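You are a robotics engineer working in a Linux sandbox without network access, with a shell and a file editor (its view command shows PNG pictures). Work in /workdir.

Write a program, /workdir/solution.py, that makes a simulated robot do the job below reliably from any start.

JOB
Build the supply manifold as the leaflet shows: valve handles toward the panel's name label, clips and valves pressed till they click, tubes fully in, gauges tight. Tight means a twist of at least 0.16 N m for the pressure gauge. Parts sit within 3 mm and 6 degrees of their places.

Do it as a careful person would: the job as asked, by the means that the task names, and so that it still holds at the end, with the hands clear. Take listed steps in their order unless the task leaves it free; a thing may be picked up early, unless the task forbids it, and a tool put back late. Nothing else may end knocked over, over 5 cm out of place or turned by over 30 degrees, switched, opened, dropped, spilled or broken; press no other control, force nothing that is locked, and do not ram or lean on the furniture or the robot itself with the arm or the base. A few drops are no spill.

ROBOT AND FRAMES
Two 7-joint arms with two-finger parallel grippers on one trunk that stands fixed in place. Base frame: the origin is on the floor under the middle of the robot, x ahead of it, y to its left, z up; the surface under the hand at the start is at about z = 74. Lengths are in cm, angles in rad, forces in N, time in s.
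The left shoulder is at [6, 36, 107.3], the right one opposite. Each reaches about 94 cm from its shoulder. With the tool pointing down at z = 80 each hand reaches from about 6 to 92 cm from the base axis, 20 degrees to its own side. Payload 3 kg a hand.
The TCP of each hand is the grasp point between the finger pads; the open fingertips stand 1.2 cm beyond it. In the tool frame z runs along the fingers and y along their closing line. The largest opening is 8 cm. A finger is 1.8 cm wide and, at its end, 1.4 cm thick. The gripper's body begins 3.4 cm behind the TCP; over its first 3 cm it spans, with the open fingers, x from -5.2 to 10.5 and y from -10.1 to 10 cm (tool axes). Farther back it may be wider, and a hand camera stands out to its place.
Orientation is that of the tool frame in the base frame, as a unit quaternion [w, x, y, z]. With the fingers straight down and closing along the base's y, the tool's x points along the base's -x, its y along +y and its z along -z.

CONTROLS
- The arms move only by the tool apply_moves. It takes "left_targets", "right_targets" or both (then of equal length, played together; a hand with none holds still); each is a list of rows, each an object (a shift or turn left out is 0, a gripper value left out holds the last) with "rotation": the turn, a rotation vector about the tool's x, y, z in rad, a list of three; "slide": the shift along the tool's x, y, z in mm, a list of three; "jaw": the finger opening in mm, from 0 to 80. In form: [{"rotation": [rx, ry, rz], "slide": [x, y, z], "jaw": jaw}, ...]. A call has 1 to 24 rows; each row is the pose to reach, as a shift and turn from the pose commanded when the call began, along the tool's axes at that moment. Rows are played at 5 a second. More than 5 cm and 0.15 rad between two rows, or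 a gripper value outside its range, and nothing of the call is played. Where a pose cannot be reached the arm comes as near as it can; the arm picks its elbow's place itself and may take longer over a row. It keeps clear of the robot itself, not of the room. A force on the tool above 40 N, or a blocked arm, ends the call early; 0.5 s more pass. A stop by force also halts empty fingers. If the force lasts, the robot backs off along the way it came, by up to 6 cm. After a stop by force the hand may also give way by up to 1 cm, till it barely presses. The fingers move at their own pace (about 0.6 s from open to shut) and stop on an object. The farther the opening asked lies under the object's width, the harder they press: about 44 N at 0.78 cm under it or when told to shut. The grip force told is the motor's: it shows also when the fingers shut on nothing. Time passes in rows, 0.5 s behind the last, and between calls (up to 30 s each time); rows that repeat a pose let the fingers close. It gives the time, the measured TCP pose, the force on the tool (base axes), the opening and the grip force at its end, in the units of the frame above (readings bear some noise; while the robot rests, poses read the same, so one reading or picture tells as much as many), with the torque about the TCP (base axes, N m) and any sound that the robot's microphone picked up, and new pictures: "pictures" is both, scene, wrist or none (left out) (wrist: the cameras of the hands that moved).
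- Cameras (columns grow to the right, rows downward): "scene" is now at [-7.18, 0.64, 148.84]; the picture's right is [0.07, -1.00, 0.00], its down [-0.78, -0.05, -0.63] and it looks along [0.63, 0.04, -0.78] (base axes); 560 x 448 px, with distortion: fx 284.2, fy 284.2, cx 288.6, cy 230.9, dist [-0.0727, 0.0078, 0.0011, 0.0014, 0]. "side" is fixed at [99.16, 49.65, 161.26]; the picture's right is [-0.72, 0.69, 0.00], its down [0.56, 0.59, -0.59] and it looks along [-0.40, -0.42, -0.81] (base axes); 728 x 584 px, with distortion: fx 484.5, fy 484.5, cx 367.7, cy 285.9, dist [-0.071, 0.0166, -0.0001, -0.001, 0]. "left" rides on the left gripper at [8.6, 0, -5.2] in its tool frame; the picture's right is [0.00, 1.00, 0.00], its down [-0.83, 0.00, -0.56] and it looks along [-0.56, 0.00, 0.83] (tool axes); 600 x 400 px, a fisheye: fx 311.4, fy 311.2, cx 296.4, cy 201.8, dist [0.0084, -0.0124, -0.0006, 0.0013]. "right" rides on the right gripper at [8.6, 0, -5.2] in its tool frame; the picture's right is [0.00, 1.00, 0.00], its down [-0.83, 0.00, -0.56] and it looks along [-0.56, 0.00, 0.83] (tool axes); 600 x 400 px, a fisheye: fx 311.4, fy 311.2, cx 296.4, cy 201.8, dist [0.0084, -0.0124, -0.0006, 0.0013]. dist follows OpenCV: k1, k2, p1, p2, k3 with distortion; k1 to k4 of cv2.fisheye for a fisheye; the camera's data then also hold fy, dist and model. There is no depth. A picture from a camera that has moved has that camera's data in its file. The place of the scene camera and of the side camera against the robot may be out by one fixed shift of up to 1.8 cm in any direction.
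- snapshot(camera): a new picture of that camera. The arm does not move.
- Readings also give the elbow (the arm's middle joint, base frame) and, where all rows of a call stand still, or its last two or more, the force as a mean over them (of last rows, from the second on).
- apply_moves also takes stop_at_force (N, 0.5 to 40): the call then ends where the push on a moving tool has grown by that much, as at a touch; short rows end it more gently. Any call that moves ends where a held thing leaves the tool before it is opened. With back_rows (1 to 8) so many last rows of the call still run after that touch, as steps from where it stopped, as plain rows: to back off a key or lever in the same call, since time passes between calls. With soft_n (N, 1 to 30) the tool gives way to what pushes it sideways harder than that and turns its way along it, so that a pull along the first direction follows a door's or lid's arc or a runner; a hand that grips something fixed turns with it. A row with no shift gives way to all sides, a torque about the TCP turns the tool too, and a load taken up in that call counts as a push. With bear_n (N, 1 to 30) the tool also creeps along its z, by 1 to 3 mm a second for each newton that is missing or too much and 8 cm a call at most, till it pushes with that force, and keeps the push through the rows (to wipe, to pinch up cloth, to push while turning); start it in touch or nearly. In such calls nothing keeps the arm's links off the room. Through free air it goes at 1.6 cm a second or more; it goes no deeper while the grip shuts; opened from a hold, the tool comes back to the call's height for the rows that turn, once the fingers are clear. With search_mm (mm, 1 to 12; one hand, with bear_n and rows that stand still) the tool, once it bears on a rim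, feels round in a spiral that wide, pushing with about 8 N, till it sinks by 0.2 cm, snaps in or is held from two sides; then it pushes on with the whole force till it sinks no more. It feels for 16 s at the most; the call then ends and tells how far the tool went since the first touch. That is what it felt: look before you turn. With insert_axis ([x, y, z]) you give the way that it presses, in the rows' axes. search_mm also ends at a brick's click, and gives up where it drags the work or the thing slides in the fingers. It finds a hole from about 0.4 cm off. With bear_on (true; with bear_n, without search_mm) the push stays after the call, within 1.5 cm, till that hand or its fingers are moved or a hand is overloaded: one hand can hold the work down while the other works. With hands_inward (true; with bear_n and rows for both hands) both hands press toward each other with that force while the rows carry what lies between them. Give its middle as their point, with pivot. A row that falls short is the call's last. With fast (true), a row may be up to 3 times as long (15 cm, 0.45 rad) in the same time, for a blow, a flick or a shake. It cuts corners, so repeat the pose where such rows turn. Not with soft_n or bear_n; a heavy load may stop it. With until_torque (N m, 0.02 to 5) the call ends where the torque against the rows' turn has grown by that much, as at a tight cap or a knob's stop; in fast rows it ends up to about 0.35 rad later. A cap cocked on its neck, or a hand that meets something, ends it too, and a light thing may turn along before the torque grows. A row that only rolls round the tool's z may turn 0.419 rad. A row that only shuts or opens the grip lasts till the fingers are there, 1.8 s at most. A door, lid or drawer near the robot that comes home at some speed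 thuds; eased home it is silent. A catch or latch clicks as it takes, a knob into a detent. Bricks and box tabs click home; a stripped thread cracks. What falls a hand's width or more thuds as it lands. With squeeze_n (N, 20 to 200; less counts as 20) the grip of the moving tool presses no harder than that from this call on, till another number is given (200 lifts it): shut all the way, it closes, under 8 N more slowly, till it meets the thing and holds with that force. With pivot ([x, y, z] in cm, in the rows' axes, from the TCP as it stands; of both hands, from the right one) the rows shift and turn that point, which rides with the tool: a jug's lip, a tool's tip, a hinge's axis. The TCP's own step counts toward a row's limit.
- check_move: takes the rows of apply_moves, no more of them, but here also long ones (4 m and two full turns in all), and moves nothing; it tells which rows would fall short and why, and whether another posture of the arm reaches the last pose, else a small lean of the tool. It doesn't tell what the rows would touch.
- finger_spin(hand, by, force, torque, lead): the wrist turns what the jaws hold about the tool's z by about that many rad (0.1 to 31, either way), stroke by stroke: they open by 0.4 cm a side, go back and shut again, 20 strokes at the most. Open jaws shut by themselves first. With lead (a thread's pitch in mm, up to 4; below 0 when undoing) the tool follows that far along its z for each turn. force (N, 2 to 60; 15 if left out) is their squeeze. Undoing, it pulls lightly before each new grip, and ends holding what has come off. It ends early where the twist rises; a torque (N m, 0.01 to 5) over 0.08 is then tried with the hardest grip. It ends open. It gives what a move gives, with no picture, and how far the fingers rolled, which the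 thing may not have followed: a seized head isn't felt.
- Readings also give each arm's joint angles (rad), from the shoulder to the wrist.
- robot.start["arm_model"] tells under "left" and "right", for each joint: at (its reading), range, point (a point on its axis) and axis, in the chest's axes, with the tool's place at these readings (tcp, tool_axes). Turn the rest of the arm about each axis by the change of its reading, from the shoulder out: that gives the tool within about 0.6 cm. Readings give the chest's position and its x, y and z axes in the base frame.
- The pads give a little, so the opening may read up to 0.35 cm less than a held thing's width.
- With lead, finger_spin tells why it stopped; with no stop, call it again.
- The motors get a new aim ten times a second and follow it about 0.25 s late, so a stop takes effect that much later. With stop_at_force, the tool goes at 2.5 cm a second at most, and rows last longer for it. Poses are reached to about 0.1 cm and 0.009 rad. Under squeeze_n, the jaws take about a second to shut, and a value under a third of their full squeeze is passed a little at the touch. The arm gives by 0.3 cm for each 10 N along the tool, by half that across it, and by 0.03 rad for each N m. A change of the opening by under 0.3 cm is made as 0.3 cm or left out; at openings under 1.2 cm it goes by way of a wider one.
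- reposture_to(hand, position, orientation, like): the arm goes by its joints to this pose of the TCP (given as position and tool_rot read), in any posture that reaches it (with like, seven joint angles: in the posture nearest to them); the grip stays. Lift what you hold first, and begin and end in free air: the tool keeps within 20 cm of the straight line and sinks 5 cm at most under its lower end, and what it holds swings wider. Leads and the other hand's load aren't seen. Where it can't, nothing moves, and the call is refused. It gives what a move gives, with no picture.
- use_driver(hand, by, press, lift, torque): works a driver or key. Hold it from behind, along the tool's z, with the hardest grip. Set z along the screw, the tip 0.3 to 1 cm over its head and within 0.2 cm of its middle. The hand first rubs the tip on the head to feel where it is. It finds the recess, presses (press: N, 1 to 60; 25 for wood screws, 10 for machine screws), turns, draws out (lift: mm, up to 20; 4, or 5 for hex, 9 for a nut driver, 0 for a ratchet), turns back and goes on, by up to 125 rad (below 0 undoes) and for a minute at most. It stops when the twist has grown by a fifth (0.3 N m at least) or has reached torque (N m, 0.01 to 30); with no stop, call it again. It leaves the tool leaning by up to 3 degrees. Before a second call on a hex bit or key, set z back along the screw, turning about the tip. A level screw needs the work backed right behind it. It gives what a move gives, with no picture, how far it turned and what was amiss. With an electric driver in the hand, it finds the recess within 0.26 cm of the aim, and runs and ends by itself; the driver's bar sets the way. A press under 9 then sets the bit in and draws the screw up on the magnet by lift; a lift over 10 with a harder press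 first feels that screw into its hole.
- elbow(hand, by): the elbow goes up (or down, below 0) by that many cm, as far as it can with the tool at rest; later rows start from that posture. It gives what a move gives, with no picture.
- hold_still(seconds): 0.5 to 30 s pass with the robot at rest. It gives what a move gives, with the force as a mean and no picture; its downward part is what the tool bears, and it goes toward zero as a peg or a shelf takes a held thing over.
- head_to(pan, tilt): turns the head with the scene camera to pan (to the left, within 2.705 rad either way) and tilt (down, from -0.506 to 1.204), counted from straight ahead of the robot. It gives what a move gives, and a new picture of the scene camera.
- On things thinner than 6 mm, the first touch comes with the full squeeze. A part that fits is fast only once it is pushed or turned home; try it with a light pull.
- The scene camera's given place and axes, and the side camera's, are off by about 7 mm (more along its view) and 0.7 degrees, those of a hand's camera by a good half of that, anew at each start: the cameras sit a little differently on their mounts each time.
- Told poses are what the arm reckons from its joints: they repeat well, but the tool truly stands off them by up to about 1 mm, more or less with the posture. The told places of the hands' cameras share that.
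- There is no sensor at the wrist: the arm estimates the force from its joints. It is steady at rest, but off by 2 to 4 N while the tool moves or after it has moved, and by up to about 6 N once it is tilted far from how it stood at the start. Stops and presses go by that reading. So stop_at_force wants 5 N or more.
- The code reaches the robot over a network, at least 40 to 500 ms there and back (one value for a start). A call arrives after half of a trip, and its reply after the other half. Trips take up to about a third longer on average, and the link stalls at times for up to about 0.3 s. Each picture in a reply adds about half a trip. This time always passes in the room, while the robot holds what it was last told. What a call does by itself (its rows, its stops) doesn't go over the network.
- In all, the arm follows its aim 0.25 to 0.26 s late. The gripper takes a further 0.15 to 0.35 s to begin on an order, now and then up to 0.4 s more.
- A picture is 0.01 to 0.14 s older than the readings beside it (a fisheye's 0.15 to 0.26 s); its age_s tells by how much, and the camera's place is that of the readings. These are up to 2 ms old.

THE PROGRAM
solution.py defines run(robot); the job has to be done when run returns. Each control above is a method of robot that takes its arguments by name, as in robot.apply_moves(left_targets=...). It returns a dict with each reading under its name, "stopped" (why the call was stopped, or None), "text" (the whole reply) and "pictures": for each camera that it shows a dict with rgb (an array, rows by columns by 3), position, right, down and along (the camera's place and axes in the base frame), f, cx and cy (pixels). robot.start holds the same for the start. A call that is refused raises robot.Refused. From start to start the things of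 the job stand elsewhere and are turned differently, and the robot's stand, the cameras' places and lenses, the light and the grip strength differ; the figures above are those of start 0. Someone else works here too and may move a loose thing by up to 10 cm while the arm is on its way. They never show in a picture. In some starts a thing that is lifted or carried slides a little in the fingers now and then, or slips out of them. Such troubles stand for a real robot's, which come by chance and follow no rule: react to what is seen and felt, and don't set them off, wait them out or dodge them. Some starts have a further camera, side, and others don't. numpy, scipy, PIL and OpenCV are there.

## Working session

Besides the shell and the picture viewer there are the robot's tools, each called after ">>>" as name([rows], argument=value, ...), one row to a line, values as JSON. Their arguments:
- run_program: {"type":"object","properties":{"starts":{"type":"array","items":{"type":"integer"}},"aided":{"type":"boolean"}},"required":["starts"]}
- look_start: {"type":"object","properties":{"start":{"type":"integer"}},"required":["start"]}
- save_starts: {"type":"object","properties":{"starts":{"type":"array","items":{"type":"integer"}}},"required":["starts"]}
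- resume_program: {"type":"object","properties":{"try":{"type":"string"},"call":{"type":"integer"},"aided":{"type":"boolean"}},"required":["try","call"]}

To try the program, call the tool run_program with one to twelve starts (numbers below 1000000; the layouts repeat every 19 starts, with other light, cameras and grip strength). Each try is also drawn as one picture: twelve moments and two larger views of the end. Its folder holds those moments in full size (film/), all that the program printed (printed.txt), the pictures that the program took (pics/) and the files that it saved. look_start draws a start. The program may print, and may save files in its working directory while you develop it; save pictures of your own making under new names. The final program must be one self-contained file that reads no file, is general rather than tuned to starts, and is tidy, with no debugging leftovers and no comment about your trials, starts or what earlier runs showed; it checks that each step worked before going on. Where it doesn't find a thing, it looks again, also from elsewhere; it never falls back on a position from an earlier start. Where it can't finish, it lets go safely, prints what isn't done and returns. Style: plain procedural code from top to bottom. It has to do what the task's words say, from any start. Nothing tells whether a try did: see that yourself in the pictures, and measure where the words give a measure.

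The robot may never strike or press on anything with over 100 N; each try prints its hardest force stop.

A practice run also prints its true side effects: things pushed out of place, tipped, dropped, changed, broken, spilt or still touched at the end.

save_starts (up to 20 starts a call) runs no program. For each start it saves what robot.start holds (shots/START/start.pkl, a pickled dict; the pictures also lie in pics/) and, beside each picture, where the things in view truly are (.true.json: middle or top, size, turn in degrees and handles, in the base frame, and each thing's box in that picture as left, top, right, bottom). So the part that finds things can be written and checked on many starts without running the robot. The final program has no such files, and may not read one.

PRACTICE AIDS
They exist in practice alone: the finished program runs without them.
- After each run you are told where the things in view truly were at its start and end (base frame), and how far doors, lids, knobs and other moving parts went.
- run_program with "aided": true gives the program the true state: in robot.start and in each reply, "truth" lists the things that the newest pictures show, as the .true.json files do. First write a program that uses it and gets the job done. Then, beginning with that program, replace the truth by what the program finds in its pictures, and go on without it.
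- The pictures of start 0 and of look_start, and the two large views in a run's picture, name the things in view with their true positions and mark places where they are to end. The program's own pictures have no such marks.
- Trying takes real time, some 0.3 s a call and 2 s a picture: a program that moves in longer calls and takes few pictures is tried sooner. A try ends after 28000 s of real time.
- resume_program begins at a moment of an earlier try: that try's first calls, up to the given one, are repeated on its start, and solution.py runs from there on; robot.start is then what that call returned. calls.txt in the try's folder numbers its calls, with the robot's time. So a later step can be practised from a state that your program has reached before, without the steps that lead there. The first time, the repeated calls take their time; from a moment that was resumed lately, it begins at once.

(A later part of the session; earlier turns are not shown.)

```bash
cd /workdir; cat src/g_grasp.py
```

```text
# ---------------------------------------------------------------- choosing grasps

SLACK, STAND_OFF = 0.45, 10.0
WEIGHT = {"header": 6.0, "valve": 1.2, "gauge": 0.8, "tube": 0.1, "clip": 0.1}


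def pinches(kind):
    """Where a part may be pinched: poses in its frame whose y is the closing line. Symmetric twins are left out."""
    across, lengthwise = turn(X, math.pi / 2), turn(Z, math.pi / 2)
    if kind == "header":
        return np.concatenate([shift(x=np.array([-0.3, -1.5, 1.0, -3.0, 2.4, -4.5, 4.0, -5.7, 5.4])),
                               shift(x=np.array([-0.3, -5.7, 5.0])) @ across])
    if kind == "clip":
        along = shift(y=np.array([0, 1.2, 2.2]))
        return np.concatenate([shift(x=np.array([0, 0.45, 0.8])), along @ lengthwise, along @ across])
    if kind == "valve":
        return np.concatenate([combinations(shift(z=np.array([0, 0.9, 1.9, 2.5, 2.8])), ROUND[:12]), across[None]])
    return shift(z=np.array({"gauge": [1.1, -1.2], "tube": [0, 1.5, 2.7]}[kind]))


@functools.lru_cache(None)
def grasps_for(kind):
    """Tool poses in a part's frame at which the pads hold it well, with their widths and costs."""
    depths = {"clip": (0.35, 0.7, 0.85, 1.0), "header": (0.3, 0.8, 1.3)}.get(kind, (0.3, 0.7))
    skin = surface(shape_of(kind, "red")["solids"], 0.15 if kind != "header" else 0.2)
    found = []
    for tool in combinations(pinches(kind), turn(Y, np.arange(24) * math.pi / 12), shift(z=-np.array(depths))):
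        x, y, z = place(inverse(tool), skin).T
        between = (np.abs(x) < 0.9) & (z > -0.55) & (z < 1.2)
        low, high = y[between].min(), y[between].max()
        beyond = np.abs(y - (low + high) / 2) - (high - low) / 2
        in_the_way = (np.abs(x) < 1.1) & (z < 1.4) & (beyond > np.where(z > -0.8, 0.12, 0.3))
        if in_the_way.any() or ((z < -3.15) & (np.abs(x) < 2.5)).any() or ((z < -4.2) & (np.abs(y) < 2)).any():
            continue
        patches = [np.stack([x, z], 1)[between & (np.abs(y - side) < 0.06)] for side in (low, high)]
        first, second = (patch.mean(0) for patch in patches)
        spread = min(np.sqrt(patch.var(0).sum()) for patch in patches)
        skew = norm(first - second) / (high - low)
        if spread > 0.2 and skew < 0.2 and max(first[1], second[1]) < 0.95:
            tool = tool @ shift(y=(low + high) / 2)
            centre = place(tool, [((first[0] + second[0]) / 2, 0, (first[1] + second[1]) / 2)])[0]
            cost = 0.25 / spread + 6 * skew + 0.04 * WEIGHT[kind] * norm(centre) / spread
            cost += 4 * (kind == "valve" and 3 < high - low < 5)
            found += [(way @ tool @ roll, high - low, way[:3, :3] @ centre, cost)
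                      for way in either_way_up(kind) for roll in ROUND[::12]]
    poses, widths, centres, costs = map(np.array, zip(*found))
    return SimpleNamespace(poses=poses, widths=widths, centres=centres, costs=costs)


FINGER_POINTS = surface(finger_shape(0)[3:], 0.3)
FINGER_COSTS, PALM_COSTS = (np.inf, 2.5, 0.8, 0.2, 0.05, 0), (np.inf, 5, 1.3, 0.45, 0.15, 0)


def finger_room(maps, tools, openings):
    """The margin that both open fingers keep."""
    sides = [tools @ flip @ shift(y=openings / 2) for flip in ROUND[::12]]
    return np.minimum(*[room_around(maps, side, FINGER_POINTS, above=0) for side in sides])


def hand_costs(tools, widths, maps, steepest=0.9):
    """For each arm: the cost of having the open hand at each pose, and of the last stretch there along its z."""
    openings = np.minimum(widths + 2 * SLACK, 8)
    lean = np.arccos(np.clip(-tools[:, 2, 2], -1, 1))
    costs = 1.5 * lean ** 2 + 0.3 * lean + 3 * np.abs(tools[:, 2, 1])
    alive = np.nonzero((lean < steepest) & (np.abs(tools[:, 2, 1]) < 0.55) & (widths > 0))[0]
    for back, share in ((0, 1.0), (2, 0.1), (4, 0.1)):
        there = tools[alive] @ shift(z=-back)
        fingers = np.interp(finger_room(maps, there, openings[alive]), (0, *MARGINS), FINGER_COSTS)
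        alive, there, fingers = (part[np.isfinite(fingers)] for part in (alive, there, fingers))
        costs[alive] += share * (fingers + np.interp(room_around(maps, there, PALM_POINTS), (0, *MARGINS), PALM_COSTS))
        alive = alive[np.isfinite(costs[alive])]
    found = {arm: np.full(len(tools), np.inf) for arm in ARMS}
    for arm in ARMS if len(alive) else ():
        found[arm][alive] = costs[alive] + strain(arm, tools[alive], maps)
    return found


def access(thing, where, usable=True, without=()):
    """For each arm, symmetric twin and grasp: the cost of the hand's place, with the part at `where`."""
    grasps, twins = grasps_for(thing.kind), SYMMETRIES[thing.kind]
    found = hand_costs(combinations(where @ twins, grasps.poses), np.tile(grasps.widths * usable, len(twins)),
                       obstacles([thing, *without]))
    return {arm: costs.reshape(len(twins), -1) for arm, costs in found.items()}


def strain(arm, tools, maps):
    """The cost of reaching poses and of rising from them.

    It grows toward the joints' ends, with a straight wrist, and across the other arm's side.
    """
    angles, room = posture(arm, tools)
    cramped = follow(arm, angles, moved(tools[:, None], np.outer([5, 10], Z)))[1] < 0.05
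    costs = 0.08 / np.maximum(room, 0.03) + 2.5 * cramped + 5 * np.clip(0.4 - angles[:, 5], 0, 0.4)
    costs += np.maximum(0, -SIDE[arm] * tools[:, 1, 3]) / 40 + ill_luck(arm, tools)
    apart = arms_apart(arm, angles, posture(OTHER[arm], rest_pose(OTHER[arm], ALOFT)[None])[0])
    return np.where((room > 0.06) & (links_room(maps, arm, angles) > 0.5) & (apart > 7), costs, np.inf)


def mountable(kind):
    """Which grasps can press a part home, or turn it, without twisting it in the fingers."""
    grasps = grasps_for(kind)
    if kind == "header":
        return np.abs(grasps.poses[:, 2, 1]) < 0.1
    centred = norm(grasps.centres[:, :2]) < (0.7 if kind == "valve" else 0.35)
    return centred & (grasps.poses[:, 2, 2] < -0.999) & (grasps.widths > 3) if kind == "gauge" else centred


def hand_balls(tools, widths):
    """Centres and radii of balls that lie within the hands."""
    fingers = np.array([(0, side * y, z) for side in (-1, 1) for y, z in ((0.75, 0.3), (1.4, -1.1), (1.7, -2.5))])
    body = np.array([(0, y, -5.6) for y in range(-8, 9, 2)] + [(0, y, -9) for y in (-7, -2.5, 2.5, 7)]
                    + [(-3.5, 0, -6.4), (9.3, 0, -6.4)])
    fingers = fingers + np.sign(fingers) * Y * widths[:, None, None] / 2
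    centres = np.concatenate([place(tools, fingers), place(tools, body)], 1)
    return np.float32(centres), np.float32([0.4] * 6 + [2.3] * 9 + [3.0] * 4 + [1.8, 1.5])


def hands_apart(giver, giver_width, taker, taker_width):
    """How near two hands come while one takes over from the other; the poses are in the part's frame."""
    nearest = np.inf
    for still, still_width, moving, moving_width in ((giver, giver_width, taker, taker_width),
                                                     (taker, taker_width, giver, giver_width)):
        solids = placed(still, np.concatenate([finger_shape(still_width), PALM]))
        fingers = place(ROUND[::12] @ shift(y=moving_width / 2 + SLACK), FINGER_POINTS[::5]).reshape(-1, 3)
        path = moving @ shift(z=-np.array([0, 1.5, 3.5]))
        nearest = min(nearest, distance_to(solids, place(path, PALM_POINTS[::4])).min(),
                      distance_to(solids, place(path, fingers)).min() + 1.0)
    return nearest


def meeting_pose(holds, maps):
    """A pose of the part, over the table, that both arms reach with their grasps; None if there is none."""
    first, second = (holds[arm][:3, 2] for arm in ARMS)
    between = frame((0, 0, 0), -(first + second) + 0.01 * holds["left"][:3, 0], second - first)
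    chance = np.random.default_rng(0)
    count = 400
    turns = (turn(Z, math.pi / 2 + chance.uniform(-0.7, 0.7, count)) @ turn(Y, chance.uniform(-0.6, 0.6, count))
             @ turn(X, chance.uniform(-1, 1, count) * (1.2 if first @ second > -0.9 else math.pi)))
    spots = np.stack([state.front + chance.uniform(12, 28, count), chance.uniform(-14, 14, count),
                      TABLE + chance.uniform(18, 34, count)], 1)
    poses = moved(turns @ inverse(between), spots)
    costs, angles = 0.05 * (spots[:, 2] - TABLE), {}
    for arm in ARMS:
        tools = poses @ holds[arm]
        angles[arm], room = posture(arm, tools)
        room = np.minimum(room, posture(arm, tools @ shift(z=-STAND_OFF))[1])
        clear = (room > 0.12) & (links_room(maps, arm, angles[arm]) > 1)
        for back in (0, STAND_OFF):
            clear[clear] = room_around(maps, tools[clear] @ shift(z=-back), PALM_POINTS[::3], above=1.5) >= 2
        costs = costs + np.where(clear, 0.3 / np.maximum(room, 0.1) + np.maximum(0, tools[:, 2, 2]), np.inf)
        costs += 5 * np.clip(0.4 - angles[arm][:, 5], 0, 0.4) + ill_luck(arm, tools) + ill_luck(arm, tools @ shift(z=-STAND_OFF))
    costs[arms_apart("left", angles["left"], angles["right"]) < 6] = np.inf
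    return poses[costs.argmin()] if np.isfinite(costs.min()) else None


def best_few(costs, count):
    order = np.argsort(costs, kind="stable")[:count]
    return order[np.isfinite(costs[order])]


def plan_handover(kind, giver, offers, offer_widths, offer_costs, wishes, limit=np.inf):
    """The best way for the other arm to take a part over; `wishes` are the costs of its grasps after that."""
    grasps, twins, maps = grasps_for(kind), SYMMETRIES[kind], obstacles()
    offered, wished = best_few(offer_costs, 250), best_few(wishes, 240 // len(twins))
    if not len(offered) or not len(wished) or offer_costs.min() + wishes.min() > limit:
        return None
    takes = combinations(twins, grasps.poses[wished])
    giving, radii = hand_balls(offers[offered], offer_widths[offered])
    taking = hand_balls(takes, np.tile(grasps.widths[wished], len(twins)) + SLACK)[0]
    rough = np.array([(cdist(balls, taking.reshape(-1, 3)) - radii[:, None]).min(0) for balls in giving])
    rough = (rough.reshape(len(offered), len(takes), -1) - radii).min(2)
    costs = offer_costs[offered, None] + np.tile(wishes[wished], len(twins)) + np.interp(rough, (1.2, 2.6), (1.5, 0))
    costs[(offers[offered, :3, 2] @ takes[:, :3, 2].T > 0.6) | (rough < 1.2)] = np.inf
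    best = None
    for pair in best_few(costs.ravel(), 150):
        one, two = np.unravel_index(pair, costs.shape)
        if costs[one, two] > limit - 0.3:
            break
        offer, wish = offered[one], wished[two % len(wished)]
        room = hands_apart(offers[offer], offer_widths[offer], takes[two], grasps.widths[wish])
        cost = costs[one, two] + (np.interp(room, (1.25, 1.6, 2.2), (1.5, 0.4, 0)) if room > 1.25 else np.inf)
        meeting = meeting_pose({giver: offers[offer], OTHER[giver]: takes[two]}, maps) if cost < limit else None
        if meeting is not None:
            limit = cost
            best = SimpleNamespace(cost=cost, offer=offer, grasp=takes[two], width=grasps.widths[wish],
                                   index=wish, meeting=meeting, room=room)
    return best


def wishes_for(thing, goal, mounting):
    """For each arm and grasp, the cost of bringing a part to its goal."""
    found = access(thing, goal, mountable(thing.kind) if mounting else True)
    return {arm: (2 if mounting else 1) * costs.min(0) + grasps_for(thing.kind).costs for arm, costs in found.items()}


def plan_pick(kind, picks, wishes):
    """The arm and the grasp with which to pick a part up, with a handover only where that is needed."""
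    grasps, plans = grasps_for(kind), []
    for arm, costs in picks.items():
        twin, index = np.unravel_index((costs + wishes[arm]).argmin(), costs.shape)
        plans.append((costs[twin, index] + wishes[arm][index], arm, twin, index, None))
    for arm, costs in picks.items():
        limit = min(plan[0] for plan in plans) - HANDOVER_COST
        way = plan_handover(kind, arm, grasps.poses, grasps.widths, costs.min(0) + grasps.costs, wishes[OTHER[arm]], limit)
        if way:
            plans.append((way.cost + HANDOVER_COST, arm, costs[:, way.offer].argmin(), way.offer, way))
    cost, arm, twin, index, way = min(plans, key=lambda plan: plan[0])
    return SimpleNamespace(cost=cost, arm=arm, grasp=SYMMETRIES[kind][twin] @ grasps.poses[index],
                           width=grasps.widths[index], way=way)


HANDOVER_COST, DETOUR_COST = 3.5, 3.0


def parking_poses(thing, turns):
    """Poses at which a part, turned one of these ways, could be set down on level ground; the roomiest first."""
    heights = height_map([thing])
    highest, lowest = cv2.dilate(heights, disc(6)), cv2.erode(heights, disc(6))
    spots = np.stack(np.meshgrid(state.front + np.arange(6, 50, 1.5), np.arange(state.right + 8, state.left - 8, 1.5)), -1)
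    spots = np.pad(spots.reshape(-1, 2), ((0, 0), (0, 1)))
    tall, low = (ndimage.distance_transform_edt(heights < TABLE + level)[cells_of(spots)] * CELL for level in (4.5, 1.5))
    reach = norm(spots[:, None, :2] - [model.points[0, :2] for model in state.model.values()])
    costs = (0.5 * np.maximum(13 - tall, 0) + 0.5 * np.maximum(7 - low, 0) + 0.2 * np.maximum(reach.min(1) - 66, 0)
             + 0.015 * reach.max(1) + 0.3 * np.maximum(state.front + 11 - spots[:, 0], 0))
    poses = []
    for turned in combinations(ROUND[::3], turns):
        points = place(turned, thing.points)
        cells = cells_of(spots[:, None] + points[::1 + len(points) // 60])
        level = (highest[cells].max(1) - lowest[cells].min(1) < 0.05) & (heights[cells_of(spots)] < TABLE + 1)
        level &= spots[:, 0] + points[:, 0].min() > state.front + 3
        poses.append((moved(turned, spots + Z * (heights[cells_of(spots)] - points[:, 2].min())[:, None])[level], costs[level]))
    poses, costs = map(np.concatenate, zip(*poses))
    order = np.argsort(costs + np.random.default_rng(0).uniform(0, 0.05, len(costs)))
    return poses[order], costs[order]


def lying_turn(thing, where):
    """How a part that is turned like `where` comes to lie on level ground; a valve rolls onto its handle."""
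    turned = levelled(thing, where)
    if thing.kind == "valve" and abs(turned[2, 2]) < 0.5:
        rolls = turned @ turn(Z, np.arange(0, 1.8, 0.02)[:, None] * [1, -1]).reshape(-1, 4, 4)
        return rolls[np.abs(rolls[:, 2, 1] - 0.36).argsort(kind="stable")[:4].min()]
    return turned


def plan_parking(thing, picks, wishes=None, away_from=None):
    """A pick and a free place for a part, from which it can go on as wished."""
    upright = [np.eye(4)] if wishes else []
    poses, costs = parking_poses(thing, [lying_turn(thing, thing.pose)] + upright)
    if away_from is not None:
        costs = costs + np.maximum(17 - norm(poses[:, :2, 3] - away_from[:2]), 0)
    best = SimpleNamespace(cost=np.inf)
    for _ in range(14 if any(np.isfinite(cost).any() for cost in picks.values()) and len(poses) else 0):
        spot, crowding = poses[costs.argmin()], costs.min()
        near = norm(poses[:, :2, 3] - spot[:2, 3]) < 9
        costs = costs + near * (0.3 + 1.2 * (np.abs(poses[:, 2, :3] - spot[2, :3]).max(1) < 0.1) + 9 * (gap(poses, spot)[1] < 0.3))
        onward = plan_pick(thing.kind, access(thing, spot), wishes).cost if wishes else 0.3 * crowding
        if onward < best.cost:
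            plan = plan_pick(thing.kind, picks, wishes_for(thing, spot, False))
            plan.cost, plan.thing, plan.goal, plan.mounting = plan.cost + onward + DETOUR_COST, thing, spot, False
            best = min(best, plan, key=lambda plan: plan.cost)
        if best.cost < 14 - 6 * (not wishes):
            break
    return best


def plan_clearing(thing, wishes):
    """A plan to set aside a loose part that stands in the hand's way to this one."""
    near = [other for other in neighbours(thing, 6) if other.kind in PARTS and not other.mounted]
    near = sorted(near, key=lambda other: norm(other.pose[:2, 3] - thing.pose[:2, 3]) - other.pose[2, 3])[:5]
    best = SimpleNamespace(cost=np.inf)
    for count in (1, 2, 3):
        gains = [(min((costs + grasps_for(thing.kind).costs + np.minimum(wishes[arm], 5)).min() for arm, costs
                      in access(thing, thing.pose, without=group).items()), group)
                 for group in itertools.combinations(near, count) if best.cost > 4 + 6 * count]
        for onward, group in sorted(gains, key=lambda gain: gain[0])[:2]:
            for blocker in group if onward + 5 * count < best.cost else ():
                plan = plan_parking(blocker, access(blocker, blocker.pose), away_from=thing.pose[:3, 3])
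                plan.cost += onward + 5 * (count - 1)
                best = min(best, plan, key=lambda plan: plan.cost)
    return best


def plan_step(candidates, seat):
    """The next pick toward getting one of the candidates onto the seat: straight there, or to a free place first."""
    wishes = wishes_for(candidates[0], seat, True)
    picks, plans = [access(thing, thing.pose) for thing in candidates], []
    for thing, own in zip(candidates, picks):
        plan = plan_pick(thing.kind, own, wishes)
        plan.thing, plan.goal, plan.mounting = thing, seat, True
        plans.append(plan)
    for thing, own in zip(candidates, picks):
        if min(plan.cost for plan in plans) > (9 if plans[-1].cost > 14 or len(plans) == len(picks) else 14):
            plans.append(plan_parking(thing, own, wishes))
    for thing in candidates:
        if min(plan.cost for plan in plans) > (14 if len(plans) > 2 * len(picks) else 10):
            plans.append(plan_clearing(thing, wishes))
    return min(plans, key=lambda plan: plan.cost)
```

```bash
cd /workdir; cat src/i_work.py
```

```text
# ---------------------------------------------------------------- picking up, handing over, setting down

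def holder():
    return next(iter(state.holds), None)


def slack_opening(width):
    return min(width + 2 * SLACK, 8.0)


def shut_on(arm, thing, width):
    """Closes the fingers on a part, and checks by their opening that they have it."""
    set_jaws(arm, 0)
    set_jaws(arm, 0)
    if not width - 0.45 < opening(arm) < width + 0.3:
        raise failure(arm, tool_pose(arm), f"the {arm} fingers did not close on the {thing.kind} as they should")


def take_hold(arm, thing, grasp, width):
    state.holds = {arm: SimpleNamespace(thing=thing, grasp=grasp, width=width, correction=np.eye(4), doubtful=False, tries=0)}
    thing.pose = tool_pose(arm) @ inverse(grasp)


def withdraw(arm, width, distance=5.0):
    """Opens the fingers and draws them straight back."""
    state.holds.pop(arm, None)
    set_jaws(arm, slack_opening(width))
    for reach in (distance, distance / 2):
        if follow(arm, joints(arm), (tool_pose(arm) @ shift(z=-np.linspace(0, reach, 5)))[None])[1][0] > 0:
            return glide(arm, tool_pose(arm) @ shift(z=-reach), 1.0)


def pick(plan):
    arm, thing, jaw = plan.arm, plan.thing, slack_opening(plan.width)
    above = thing.pose @ plan.grasp @ shift(z=-4)
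    for lookout in (moved(above, 10 * Z), moved(above, 6 * Z)):
        if posture(arm, lookout[None])[1][0] > 0.05:
            travel(arm, lookout, jaw)
            check_surroundings([look(arm)], thing)
            break
    travel(arm, thing.pose @ plan.grasp @ shift(z=-4), jaw)
    check_surroundings([look(arm)], thing)
    try:
        glide(arm, thing.pose @ plan.grasp @ shift(z=-np.array([3.0, 0.0])), 0.5, stop_at_force=9)
        shut_on(arm, thing, plan.width)
        take_hold(arm, thing, plan.grasp, plan.width)
        glide(arm, moved(tool_pose(arm), 4 * Z), 0.6, stop_at_force=14 + 2 * WEIGHT[thing.kind])
    except Setback:
        forget([thing])
        withdraw(arm, plan.width)
        raise
    fit_held(arm, [look(arm)])


def hand_over(giver, way):
    taker, hold = OTHER[giver], state.holds[giver]
    thing = hold.thing
    travel(giver, way.meeting @ hold.grasp)
    travel(taker, thing.pose @ way.grasp @ shift(z=-STAND_OFF), slack_opening(way.width))
    glide(taker, thing.pose @ way.grasp @ shift(z=-5), 1.0)
    try:
        fit_held(giver, [look(giver), look(taker)])
        if hands_apart(hold.grasp, hold.width, way.grasp, way.width) < 1.1:
            raise Setback(f"the {thing.kind} has shifted in the fingers")
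        glide(taker, thing.pose @ way.grasp @ shift(z=-np.array([3.5, 0.0])), 0.5, stop_at_force=9)
        shut_on(taker, thing, way.width)
    except Setback:
        withdraw(taker, way.width, STAND_OFF)
        raise
    take_hold(taker, thing, way.grasp, way.width)
    withdraw(giver, hold.width, STAND_OFF)
    fit_held(taker, [look(taker)])
    travel(giver, rest_pose(giver))


def best_twin(arm, goal):
    """The cost of bringing the held part to the goal as it is gripped, and the goal's twin for which that holds."""
    hold = state.holds[arm]
    goals = goal @ SYMMETRIES[hold.thing.kind]
    costs = hand_costs(goals @ hold.grasp, np.full(len(goals), hold.width), obstacles(), steepest=1.0)[arm]
    return costs.min(), SYMMETRIES[hold.thing.kind][costs.argmin()]


def bring_within_grasp(goal, mounting, change_hands):
    """Hands the held part over if its grasp does not suit the goal, and has the goal's nearest twin stand for it."""
    for _ in range(2):
        arm = holder()
        hold = state.holds[arm]
        cost, twin = best_twin(arm, goal)
        if np.isfinite(cost) and not change_hands:
            hold.thing.pose, hold.grasp = hold.thing.pose @ inverse(twin), twin @ hold.grasp
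            return arm
        way = plan_handover(hold.thing.kind, arm, hold.grasp[None], np.array([hold.width]), np.zeros(1),
                            wishes_for(hold.thing, goal, mounting)[OTHER[arm]])
        if way is None and not np.isfinite(cost):
            break
        if way:
            hand_over(arm, way)
        change_hands = False
    raise Setback(f"the {hold.thing.kind} is not gripped in a way that suits its place")


def set_down(arm, goal):
    hold = state.holds[arm]
    travel(arm, moved(goal @ hold.grasp, 4 * Z))
    fit_held(arm, [look(arm)])
    glide(arm, moved(goal @ hold.grasp, 1.0 * Z), 0.8)
    play(arm, paced(np.array([tool_pose(arm), *[moved(goal @ hold.grasp, -0.05 * Z)] * 2]), 0.25), stop_at_force=7)
    withdraw(arm, hold.width, 4.0)
    forget(astray([look(arm)], [hold.thing], [hold.thing]))


def get_rid_of_load():
    """Sets the held part down at any free place, in any way that its grasp allows."""
    arm = holder()
    hold = state.holds[arm]
    rests = [lying_turn(hold.thing, hold.thing.pose), lying_turn(hold.thing, DOWN @ inverse(hold.grasp)), np.eye(4)]
    poses, costs = parking_poses(hold.thing, rests)
    poses, costs = poses[:6000:3], costs[:6000:3]
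    costs = costs + hand_costs(poses @ hold.grasp, np.full(len(poses), hold.width), obstacles(), steepest=1.1)[arm]
    if not np.isfinite(costs).any():
        raise Setback(f"there is no place to set the {hold.thing.kind} down")
    set_down(arm, poses[costs.argmin()])


# ---------------------------------------------------------------- mounting

# How high over its seat a part first meets it, and how high it may be stopped once it has found the way in.
ENTRY = {"header": 3.9, "clip": 1.0, "gauge": 1.05, "valve": 1.8, "tube": 1.9}
ENTERED = {"header": 0.45, "clip": 0.55, "gauge": 0.8, "valve": 0.9, "tube": 0.9}
CLICKING = ("clip", "valve")
FULL_PUSH, GIVE = 32.0, np.array([0.015, 0.015, 0.045])


def leaflet_steps():
    """The leaflet's steps in their order: each part, what it goes on, and its place on that and on the panel."""
    def step(kind, colour, on, *position):
        offset = shift(*position)
        return SimpleNamespace(kind=kind, colour=colour, on=on, offset=offset, home=on.home @ offset, part=None)
    panel = SimpleNamespace(part=state.panel, home=np.eye(4))
    headers = [step("header", colour, panel, 0, row, 4.28) for colour, row in ROW.items()]
    steps = headers + [step("clip", None, panel, end * SADDLE, row, 6.33) for row in ROW.values() for end in (-1, 1)]
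    steps += [step("gauge", None, header, NIPPLE, 0, 3.92) for header in headers]
    for header in headers:
        valves = [step("valve", header.colour, header, along, 0, 5.0) for along in STUBS[::-1]]
        steps += valves + [step("tube", header.colour, valve, 0, 0, 4.7) for valve in valves]
    return steps


def seat_of(step):
    """Where a step's part belongs: upright, and square to the panel."""
    return pose((step.on.part.pose @ step.offset)[:3, 3], state.panel.pose[:3, :3])


def height_over_seat(thing, step):
    return thing.pose[2, 3] - seat_of(step)[2, 3]


def fit_seat(step, views):
    if not fit_panel(views, 0.3):
        state.lost.append(state.panel)
        raise Setback("the panel is no longer where it was")
    if step.on.part.mounted:
        astray(views, [step.on.part], [step.on.part])


def line_up(arm, step):
    """Brings the held part right over its seat, by sight of both."""
    hold = state.holds[arm]
    travel(arm, moved(seat_of(step) @ hold.grasp, (ENTRY[step.kind] + 3) * Z))
    for attempt in range(5):
        views = [look(arm)]
        fit_seat(step, views)
        fit_held(arm, views)
        if attempt < 3 and hold.doubtful or attempt == 0 and hold.tries > 1:
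            views += side_views(arm)
            fit_seat(step, views)
            fit_held(arm, views)
        aim = moved(seat_of(step), (ENTRY[step.kind] + 0.5) * Z)
        distance, angle = gap(hold.thing.pose, aim)
        if distance < 0.08 and angle * hold.thing.size < 0.1:
            break
        glide(arm, aim @ hold.grasp, 0.5, stop_at_force=9)


def nudge(arm, offset):
    """Shifts the pose that the hand is told to hold, along the base's axes; tells whether that was stopped."""
    return bool(play(arm, [moved(tool_pose(arm), offset)] * 2)["stopped"])


def press(arm, free, lowest):
    """Pushes down step by step, with the sideways load kept off, till it clicks, bears in full or gets too low.

    `free` is the hand's force reading in the air. Tells whether the full push was reached.
    """
    clicks, borne = state.clicks, 0
    for _ in range(12):
        push = force(arm) - free
        borne += push[2] > FULL_PUSH - 3
        if state.clicks > clicks or borne > 1 or tool_pose(arm)[2, 3] < lowest:
            break
        borne += 2 * nudge(arm, (push - min(push[2] + 8, FULL_PUSH) * Z) * GIVE)
    return borne > 0


def ease_off(arm, free):
    """Takes the push off the hand."""
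    for _ in range(4):
        if norm(force(arm) - free) > 3.5:
            nudge(arm, (force(arm) - free) * GIVE * 0.85)


def push_in(arm, step):
    """Lowers the held part onto its seat, feels for the way in if it catches, and presses it home.

    Tells whether the grip bore the full push.
    """
    thing, free, clicks = state.holds[arm].thing, force(arm), state.clicks
    seated = moved(tool_pose(arm), -height_over_seat(thing, step) * Z)
    play(arm, paced(np.array([tool_pose(arm), moved(seated, -0.1 * Z)]), 0.3), stop_at_force=8)
    if height_over_seat(thing, step) > ENTERED[step.kind]:
        play(arm, [tool_pose(arm)] * 15, bear_n=10, search_mm=4, insert_axis=(-tool_pose(arm)[2, :3]).tolist())
    pressing = step.kind in REVERSIBLE and height_over_seat(thing, step) < ENTERED[step.kind] and state.clicks == clicks
    borne = pressing and press(arm, free, seated[2, 3] - 0.5)
    ease_off(arm, free)
    fit_held(arm, [look(arm)])
    if state.clicks == clicks and height_over_seat(thing, step) > ENTERED[step.kind] + 0.05:
        raise failure(arm, tool_pose(arm), f"the {step.kind} did not go in")
    return borne


def push_from_above(arm, thing):
    """Presses on the top of a part with the shut fingers."""
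    top = thing.pose[:3, 3] + Z * np.abs(thing.points[:, 2]).max()
    tools = combinations(shift(*top), ROUND, turn(Y, np.array([0, 0.25, -0.25])), DOWN, shift(z=-1.2))
    costs = hand_costs(tools, np.full(len(tools), 0.1), obstacles([thing]))[arm] + 0.1 * gap(tool_pose(arm), tools)[1]
    if np.isfinite(costs.min()):
        touch = tools[costs.argmin()]
        travel(arm, moved(touch, 3 * Z), 0)
        glide(arm, moved(touch, 0.8 * Z), 0.8, 0, stop_at_force=9)
        free = force(arm)
        play(arm, paced(np.array([tool_pose(arm), moved(touch, -0.2 * Z)]), 0.25), stop_at_force=8)
        press(arm, free, touch[2, 3] - 1.5)
        ease_off(arm, free)
        glide(arm, moved(tool_pose(arm), 4 * Z), 1.0)


def tighten(arm):
    """Lets go of the gauge, takes the hand onto its axis and spins it tight; tells whether it got tight."""
    hold = state.holds.pop(arm)
    socket = place(hold.thing.pose, [-1.9 * Z])[0]
    set_jaws(arm, hold.width + 1.4)
    glide(arm, frame(socket + 3.3 * Z, -Z, tool_pose(arm)[:3, 0]), 0.3, stop_at_force=9)
    for _ in range(8):
        if command("finger_spin", hand=arm, by=31, force=15, torque=0.3, lead=1.5)["stopped"]:
            break
    return bool(state.reply["stopped"]) and opening(arm) > hold.width


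def sits_on_seat(thing, step, views):
    """Fits a part that was let go at its seat; tells whether it is there."""
    fit_panel(views, 0.3)
    loosely = prior(thing, thing.pose, thing.pose, [0.1, 0.1, 0.3, 0.02, 0.02, 0.05])
    thing.support, thing.border = support(refine(views, [thing], neighbours(thing), (14, 10, 7, 5, 4, 3), [loosely]))
    distance, angle = gap(seat_of(step) @ SYMMETRIES[thing.kind], thing.pose)
    return thing.support > 0.3 and distance.min() < 0.35 and (angle.min() < 0.09 or thing.kind in ("tube", "gauge"))


def mount(arm, step):
    hold, clicks = state.holds[arm], state.clicks
    thing = hold.thing
    if step.kind == "gauge":
        travel(OTHER[arm], rest_pose(OTHER[arm]))
    try:
        line_up(arm, step)
        borne = push_in(arm, step)
    except Setback:
        glide(arm, moved(tool_pose(arm), 3 * Z), 0.6)
        raise
    tight = step.kind == "gauge" and tighten(arm)
    withdraw(arm, hold.width)
    if step.kind == "gauge":
        thing.pose = seat_of(step)
    if state.clicks == clicks and (step.kind in CLICKING or step.kind == "tube" and not borne):
        push_from_above(arm, thing)
    seated = sits_on_seat(thing, step, [look(arm)])
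    if not seated and state.clicks == clicks:
        seated = sits_on_seat(thing, step, look_round(thing.pose[:3, 3]))
    if state.clicks > clicks or seated and (tight or step.kind in ("header", "tube")):
        thing.pose, thing.home, thing.mounted, step.part = seat_of(step), step.home, True, thing
    elif seated and step.kind in CLICKING:
        thing.pose, thing.top_known = thing.pose @ FLIP, True
        raise Setback(f"the {step.kind} does not click, so it has to be turned over")
    else:
        if thing.support < SURE:
            forget([thing])
        raise Setback(f"the {step.kind} does not sit as it should")


# ---------------------------------------------------------------- the job

def recover(step):
    """After a setback: notes a part that has left the fingers, and finds what is lost."""
    for arm, hold in list(state.holds.items()):
        set_jaws(arm, 0)
        if opening(arm) < hold.width - 0.6:
            state.holds.pop(arm)
            forget([hold.thing])
    if state.lost:
        search([new_thing(step.kind, step.colour, seat_of(step))])


def in_the_way(step):
    """The loose parts that lie on the panel at or near a step's seat, the nearest first."""
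    seat = place(seat_of(step), shape_of(step.kind, step.colour)["points"])[:, :2]
    found = [(cdist(seat, place(thing.pose, thing.points)[:, :2]).min(), thing) for thing in loose_parts()
             if thing.pose[2, 3] > TABLE + PANEL + 0.4 and height_map(loose_parts())[cells_of(thing.pose[:3, 3])] > TABLE + 1.5]
    return [thing for distance, thing in sorted(found, key=lambda entry: entry[0]) if distance < 3]


def next_pick(step):
    """The plan for the next pick: what lies in the way comes first."""
    candidates = [thing for thing in loose_parts() if (thing.kind, thing.colour) == (step.kind, step.colour)]
    for valve in candidates:
        if valve.kind == "valve" and not valve.top_known and abs(valve.pose[2, 2]) < 0.6:
            tell_ends(valve)
    for thing in in_the_way(step):
        if among(thing, candidates):
            plan = plan_step([thing], seat_of(step))
        else:
            plan = plan_parking(thing, access(thing, thing.pose))
        if np.isfinite(plan.cost):
            return plan
    plan = plan_step(candidates, seat_of(step)) if candidates else None
    if plan is None or not np.isfinite(plan.cost):
        forget(candidates)
        search([new_thing(step.kind, step.colour, seat_of(step))])
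        raise Setback(f"found no {step.kind} that can be taken")
    return plan


def advance(step):
    """One pick toward a step: its part is mounted, or a part is set down where it helps."""
    if state.holds:
        hold, goal, mounting, change_hands = state.holds[holder()], seat_of(step), True, False
        if (hold.thing.kind, hold.thing.colour) != (step.kind, step.colour) or hold.tries > 1 or not state.mounting:
            return get_rid_of_load()
    else:
        plan = next_pick(step)
        state.mounting = plan.mounting
        pick(plan)
        goal, mounting, change_hands = plan.goal, plan.mounting, bool(plan.way)
    state.holds[holder()].tries += 1
    arm = bring_within_grasp(goal, mounting, change_hands)
    if mounting:
        mount(arm, step)
    else:
        set_down(arm, goal)


def accomplish(step):
    for _ in range(14):
        try:
            recover(step)
            advance(step)
        except Setback as setback:
            print("Setback:", setback)
        if step.part:
            return True
    return False


def begin(robot):
    state.robot, state.reply, state.clicks = robot, robot.start, 0
    state.model = {arm: read_arm_model(arm) for arm in ARMS}
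    state.mount = {camera: np.eye(4) for camera in (*ARMS, "scene")}
    state.gain, state.holds, state.things, state.lost, state.pegs, state.failed = {}, {}, [], [], [], []
    state.ground, state.left, state.back = np.full(CELLS, UNSEEN, np.float32), np.inf, np.inf
    state.ground[cells_of(np.array([64.0, 0]))[0]:] = 103
    for arm in ARMS:
        glide(arm, moved(tool_pose(arm), Z * max(0, 108 - tool_pose(arm)[2, 3])), 4.0)
    for arm in ARMS:
        travel(arm, rest_pose(arm), 8)


def run(robot):
    begin(robot)
    survey()
    state.steps = leaflet_steps()
    for step in state.steps:
        if not accomplish(step):
            break
    for arm in ARMS:
        travel(arm, rest_pose(arm))
```

```bash
cd /workdir; cat src/h_look.py
```

```text
# ---------------------------------------------------------------- looking

CAMERA = frame((8.6, 0, -5.2), (-0.563, 0, 0.8265), Y)
STOCK = {"header": {"red": 1, "blue": 1}, "tube": {"red": 3, "blue": 3}, "gauge": {None: 2},
         "valve": {"red": 3, "blue": 3}, "clip": {None: 4}}
UNSEEN = TABLE + 8.6


def look(arm):
    """A new view from a hand's camera."""
    hands = np.concatenate([hand_solids(tool_pose(which), opening(which), which == arm) for which in ARMS])
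    loads = [(hold.thing, placed(hold.thing.pose, hold.thing.solids, 0.2)) for hold in state.holds.values()]
    for _, solids in loads:
        solids["colour"] = COLOURS.index("other")
    view = new_view(arm, state.robot.snapshot(camera=arm)["pictures"][arm], hands, loads)
    return read_colours(view) if arm in state.gain else view


def view_pose(target, distance, bearing, slant):
    """The tool pose at which its camera looks at the target, `slant` off the vertical."""
    turned = turn(Z, bearing) @ turn(Y, 0.598 - slant) @ DOWN
    camera = turned @ CAMERA
    return moved(turned, np.asarray(target) - camera[..., :3, 2] * distance - camera[..., :3, 3])


def look_from(arm, poses, enough=99):
    """Views from those of the tool poses that the hand gets to."""
    views = []
    for where in poses:
        clear = room_around(obstacles(), where[None], carried_points(arm))[0] >= 0.3
        if len(views) < enough and clear and posture(arm, where[None])[1][0] > 0.05:
            try:
                travel(arm, where)
                views.append(look(arm))
            except Setback as setback:
                print("A view is left out:", setback)
    return views


def free_arms(target):
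    """The arms that hold nothing, the nearer first."""
    return sorted(set(ARMS) - set(state.holds), key=lambda arm: norm(state.model[arm].points[0] - target))


def look_round(target, distance=24):
    """Views of a place from several sides."""
    views = []
    for arm in free_arms(target):
        if len(views) < 4:
            bearings = SIDE[arm] * np.array([1.0, 0.0, -1.0, -2.0, -3.0])
            views += look_from(arm, [*view_pose(target, distance, bearings, 0.55), view_pose(target, distance + 4, 0, 0.1)])
    return views


def tour():
    """Views of the whole table: from high up, round the middle, round each side, and from straight above."""
    stations = [(26, 30, 42, 0, 0.35), (30, 4, 42, -0.4, 0.45)]
    stations += [(21, 3, 30, bearing, 0.5) for bearing in (0.9, -0.2, -1.5, -2.8)]
    stations += [(22, 34, 32, bearing, 0.55) for bearing in (-3, -2, -1, 0, 1)]
    stations += [(36, 30, 29, 0, 0.3), (22, 44, 29, 0, 0.15), (8, 34, 29, 0, 0.15), (16, 20, 29, 0, 0.15)]
    views = []
    for arm, side in SIDE.items():
        views += look_from(arm, [view_pose((state.front + x, state.middle + side * y, TABLE + 2), distance, side * bearing, slant)
                                 for x, y, distance, bearing, slant in stations])
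        travel(arm, rest_pose(arm))
    return views


def lay_ground(level, doubt):
    """Starts the ground afresh at a level, with the walls and the stand behind the leaflet."""
    xs, ys = (CORNER[:, None, None] + CELL * np.indices(CELLS)).astype(np.float32)
    state.ground = np.where((ys > state.left - 1) | (xs > state.back - 1), WALL, level).astype(np.float32)
    for leaflet in (thing for thing in state.things if thing.kind == "leaflet"):
        x, y, _ = leaflet.pose[:3, 3]
        across = (xs - x) * leaflet.pose[0, 1] + (ys - y) * leaflet.pose[1, 1]
        behind = (xs - x) * leaflet.pose[1, 1] - (ys - y) * leaflet.pose[0, 1] + doubt
        slope = np.minimum(TABLE + 1 + behind / math.tan(LEAN), TABLE + 27 + doubt)
        state.ground = np.maximum(state.ground, np.float32(slope * (np.abs(across) < 21 + doubt) * (behind > 0)))


def look_ahead():
    """Finds the table and the leaflet with the head's camera."""
    for pan, tilt in ((0, 0.9), (0.1, 0.8), (-0.1, 1.0)):
        picture = command("head_to", pan=pan, tilt=tilt)["pictures"]["scene"]
        state.gain["scene"] = white_balance([picture["rgb"]])
        view = read_colours(new_view("scene", picture))
        if find_table(view):
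            state.things = find_leaflet(view)
            if state.things:
                return
    raise Setback("the table with the leaflet is not in sight")


def survey():
    """Finds everything on the table, and how the hands' cameras sit on their mounts."""
    look_ahead()
    leaflet = state.things[0]
    lay_ground(UNSEEN, 2.0)
    views = tour()
    for arm in ARMS:
        state.gain[arm] = white_balance([view.rgb for view in views if view.camera == arm])
    views = [read_colours(view) for view in views]
    find(evidence(views), views, "panel", {None: 1})
    if state.things[-1].kind != "panel":
        raise Setback("the panel is not in sight")
    state.panel = state.things[-1]
    refine(views, [state.panel], (), (10, 8, 6, 4, 3), [flat_prior(state.panel)], calibrate=True)
    refine(best_views(views, leaflet, 10), [leaflet], [state.panel], (16, 12, 8, 5, 3))
    volume = evidence(views)
    lay_ground(TABLE, 0.4)
    mark_cloth(volume)
    for kind, wanted in {"board": {None: 2}, **STOCK}.items():
        find(volume, views, kind, wanted)
    mark_pegs()
    for _ in range(2):
        refine(views, state.things[1:], [leaflet], (3, 2), [belief(thing, 0.5) for thing in state.things[1:]], calibrate=True)
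    if lacking():
        search()


def belief(thing, give):
    """The prior of a known thing."""
    if thing.mounted:
        home = state.panel.pose @ thing.home
        return prior(thing, home, home, [0.12, 0.1, 0.03, 0.008, 0.04 / thing.size, 0.12 / thing.size])
    return resting_prior(thing, give) if thing.kind in PARTS else flat_prior(thing, give)


def loose_parts():
    return [thing for thing in standing() if thing.kind in PARTS and not thing.mounted]


def forget(things):
    """Drops things from what is known; till they are found again, the hands keep high near their places."""
    state.things = [thing for thing in state.things if not among(thing, things)]
    state.lost += things


def lacking():
    """How many parts of each kind and colour have no known place."""
    counts = {kind: {colour: count - sum((thing.kind, thing.colour) == (kind, colour) for thing in state.things)
                     for colour, count in wanted.items()} for kind, wanted in STOCK.items()}
    return {kind: {colour: count for colour, count in wanted.items() if count > 0}
            for kind, wanted in counts.items() if max(wanted.values()) > 0}


def take_stock(views, hints):
    """Checks the known things against new views, and searches these for the parts that are lacking."""
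    if not fit_panel(views, 1.0):
        find_panel(views)
    forget(astray(views, loose_parts(), loose_parts()))
    volume = evidence(views) if lacking() else None
    for kind, wanted in lacking().items():
        known = len(state.things)
        find(volume, views, kind, wanted, [hint.pose for hint in hints if hint.kind == kind])
        astray(views, state.things[known:], state.things[known:])


def search(hints=()):
    """Looks for the lost things: round their last places first, then all over the table."""
    hints, spots = [*state.lost, *hints], [thing.pose[:2, 3] for thing in state.lost]
    ground, raised = state.ground, np.maximum(state.ground, UNSEEN)
    try:
        while spots:
            spot = np.clip(spots[0], (state.front + 5, state.right + 5), (state.front + 50, state.left - 10))
            spots = [other for other in spots[1:] if norm(other - spot) > 12]
            state.ground = raised
            views = look_round(np.append(spot, TABLE + 2), 30)
            state.ground = ground
            take_stock(views, hints)
        if lacking():
            state.ground = raised
            views = tour()
            state.ground = ground
            take_stock(views, hints)
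    finally:
        state.ground, state.lost = ground, []


def astray(views, things, updated=()):
    """Those of the things that the views show not to be in their places; the `updated` keep their fitted poses."""
    things, gone = [thing for thing in things if best_views(views, thing, 1)], []
    if not things:
        return []
    before = [thing.pose for thing in things]
    others = [thing for thing in standing() if not among(thing, things)]
    found = refine(views, things, others, (8, 6, 4, 3), [belief(thing, 0.2) for thing in things])
    for index, thing in enumerate(things):
        thing.support, thing.border = support(found, index)
        if not among(thing, updated):
            thing.pose = before[index]
        if thing.border > 25 and thing.support < (LIKELY if among(thing, updated) else 0.25):
            gone.append(thing)
        elif thing.border > 8 and thing.support < 0.25 and bareness(views, thing) > 0.35:
            gone.append(thing)
    return gone


def check_surroundings(views, target):
    """Checks that the loose parts still are where they were, and fits the target's pose anew."""
    gone = astray(views, [thing for thing in loose_parts() if gap(thing.pose, target.pose)[0] < 28], [target])
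    if gone:
        forget(gone)
        raise Setback(f"a {gone[0].kind} is no longer where it was")


def handle_offset(views, valve):
    """How far along its axis a valve's handle sits from the middle of its body."""
    found, ends = refine(views, [valve], neighbours(valve), (4, 3, 3), [belief(valve, 0.2)]), np.zeros((2, 2, 2))
    for edges in found:
        along, handle = edges.normals @ valve.pose[:3, 2], edges.owners == len(valve.solids) - 1
        trust = edges.clear * edges.worth * (np.abs(along) > 0.8) / (1 + (edges.offsets / 2.5) ** 4)
        np.add.at(ends, (1 * handle, 1 * (along > 0)), np.stack([trust * edges.offsets * edges.pixel, trust], 1))
    (body_low, body_high), (handle_low, handle_high) = ends[..., 0] / (ends[..., 1] + 0.2)
    return (handle_high - handle_low - body_high + body_low) / 2


def tell_ends(valve):
    """Looks straight across a lying valve to tell its ends apart: the handle sits a little nearer the lower one."""
    across = np.cross(Z, valve.pose[:3, 2])
    bearing = math.atan2(across[1], across[0]) + math.pi * (across @ valve.pose[:3, 1] < 0)
    stations = [(0, 0.45), (0, 0.15), (math.pi, 0.0), (1.57, 0.0), (-1.57, 0.0), (0.8, 0.0), (-0.8, 0.0)]
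    poses = [view_pose(valve.pose[:3, 3], distance, bearing + swing, slant)
             for distance in (19, 23, 28) for swing, slant in stations]
    views = []
    for arm in free_arms(valve.pose[:3, 3]):
        views = views or look_from(arm, poses, 2)
    check_surroundings(views, valve)
    if handle_offset(views, valve) > 0:
        valve.pose = valve.pose @ FLIP
    valve.top_known = True


def carry_panel(before):
    """Lets the mounted parts follow the panel from its former pose."""
    for thing in state.things:
        if thing.mounted:
            thing.pose = state.panel.pose @ inverse(before) @ thing.pose


def fit_panel(views, give):
    """Fits the panel to the views; tells whether they bear it out."""
    panel = state.panel
    for reaches in ((10, 7, 5), (4, 3, 3)):
        before = panel.pose
        panel.support, panel.border = support(refine(views, [panel], neighbours(panel), reaches, [flat_prior(panel, give)]))
        carry_panel(before)
    return panel.support > 0.35 or panel.border < 40


def find_panel(views):
    """Finds the panel again, after someone has moved it."""
    panel, tried = state.panel, []
    for where, _ in itertools.islice(flat_guesses(evidence(views), "panel"), 12):
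        if norm(where[:3, 3] - panel.pose[:3, 3]) < 25 or tried:
            before, panel.pose = panel.pose, where
            carry_panel(before)
            fit_panel(views, 3.0)
            fit_panel(views, 3.0)
            tried.append((panel.support * (panel.border > 40), panel.pose))
    share, where = max(tried, key=lambda entry: entry[0], default=(0, panel.pose))
    before, panel.pose = panel.pose, where
    carry_panel(before)
    if share < LIKELY:
        raise Setback("the panel is not in sight")


PADS = np.array([(x, 0, z) for x in (-0.7, 0, 0.7) for z in (-0.3, 0.3, 0.9)])


def pinched(hold, tool):
    """Whether both pads would touch the held part as it is placed now."""
    solids = placed(hold.thing.pose, hold.thing.solids)
    return all(distance_to(solids, place(tool, PADS + side * hold.width / 2 * Y)).min() < 0.25 for side in (-1, 1))


def fit_held(arm, views):
    """Measures how a part sits in the fingers; a slide is believed only where it fits the views clearly better.

    One camera always has the same sight of the part, so its small corrections are not added up.
    """
    hold, tool = state.holds[arm], tool_pose(arm)
    thing, expected = hold.thing, tool @ hold.correction @ inverse(hold.grasp)
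    slides = combinations(shift(x=np.array([0, 0.6, -0.6])), shift(z=np.array([0, 0.6, -0.6])),
                          turn(Y, np.array([0, 0.3, -0.3])))
    slides = sorted(slides, key=lambda slide: norm(move_vector(slide) * [1, 1, 1, 2, 2, 2]))
    trials = [(np.eye(4), [0.12, 0.04, 0.06, 0.02, 0.05, 0.02], (12, 9, 7, 5, 4, 4), 0.0)]
    trials += [(slide, [0.3, 0.05, 0.3, 0.04, 0.15, 0.04], (16, 12, 9, 7, 5, 4, 4), 0.12) for slide in slides]
    tried = [(0.25, thing.pose)]
    for slide, spreads, reaches, handicap in trials:
        if max(share for share, _ in tried) < SURE:
            thing.pose = tool @ slide @ inverse(tool) @ expected
            found = refine(views, [thing], neighbours(thing, 25), reaches, [prior(thing, thing.pose, tool, spreads)])
            tried.append(((support(found)[0] - handicap) * pinched(hold, tool), thing.pose))
    thing.support, thing.pose = max(tried, key=lambda entry: entry[0])
    distance, angle = gap(expected, thing.pose)
    slid = distance + 3 * angle > 0.55
    hold.grasp = inverse(thing.pose) @ tool
    hold.correction = np.eye(4) if slid or len(views) > 1 else inverse(tool) @ expected @ hold.grasp
    hold.doubtful = len(views) == 1 and (hold.doubtful or slid or thing.support < 0.45)


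def side_views(arm):
    """Views of what one hand holds, from the other hand's camera."""
    other, target = OTHER[arm], state.holds[arm].thing.pose[:3, 3]
    bearings = SIDE[other] * np.array([-1.4, -0.7, -2.1, 0.0])
    poses = np.concatenate([view_pose(target, distance, bearings, 0.95) for distance in (27, 33)])
    apart = distance_to(carried_solids(arm, tool_pose(arm)), place(poses, PALM_POINTS[::4])).min(1)
    views = look_from(other, poses[apart > 5], 2)
    travel(other, rest_pose(other))
    return views
```

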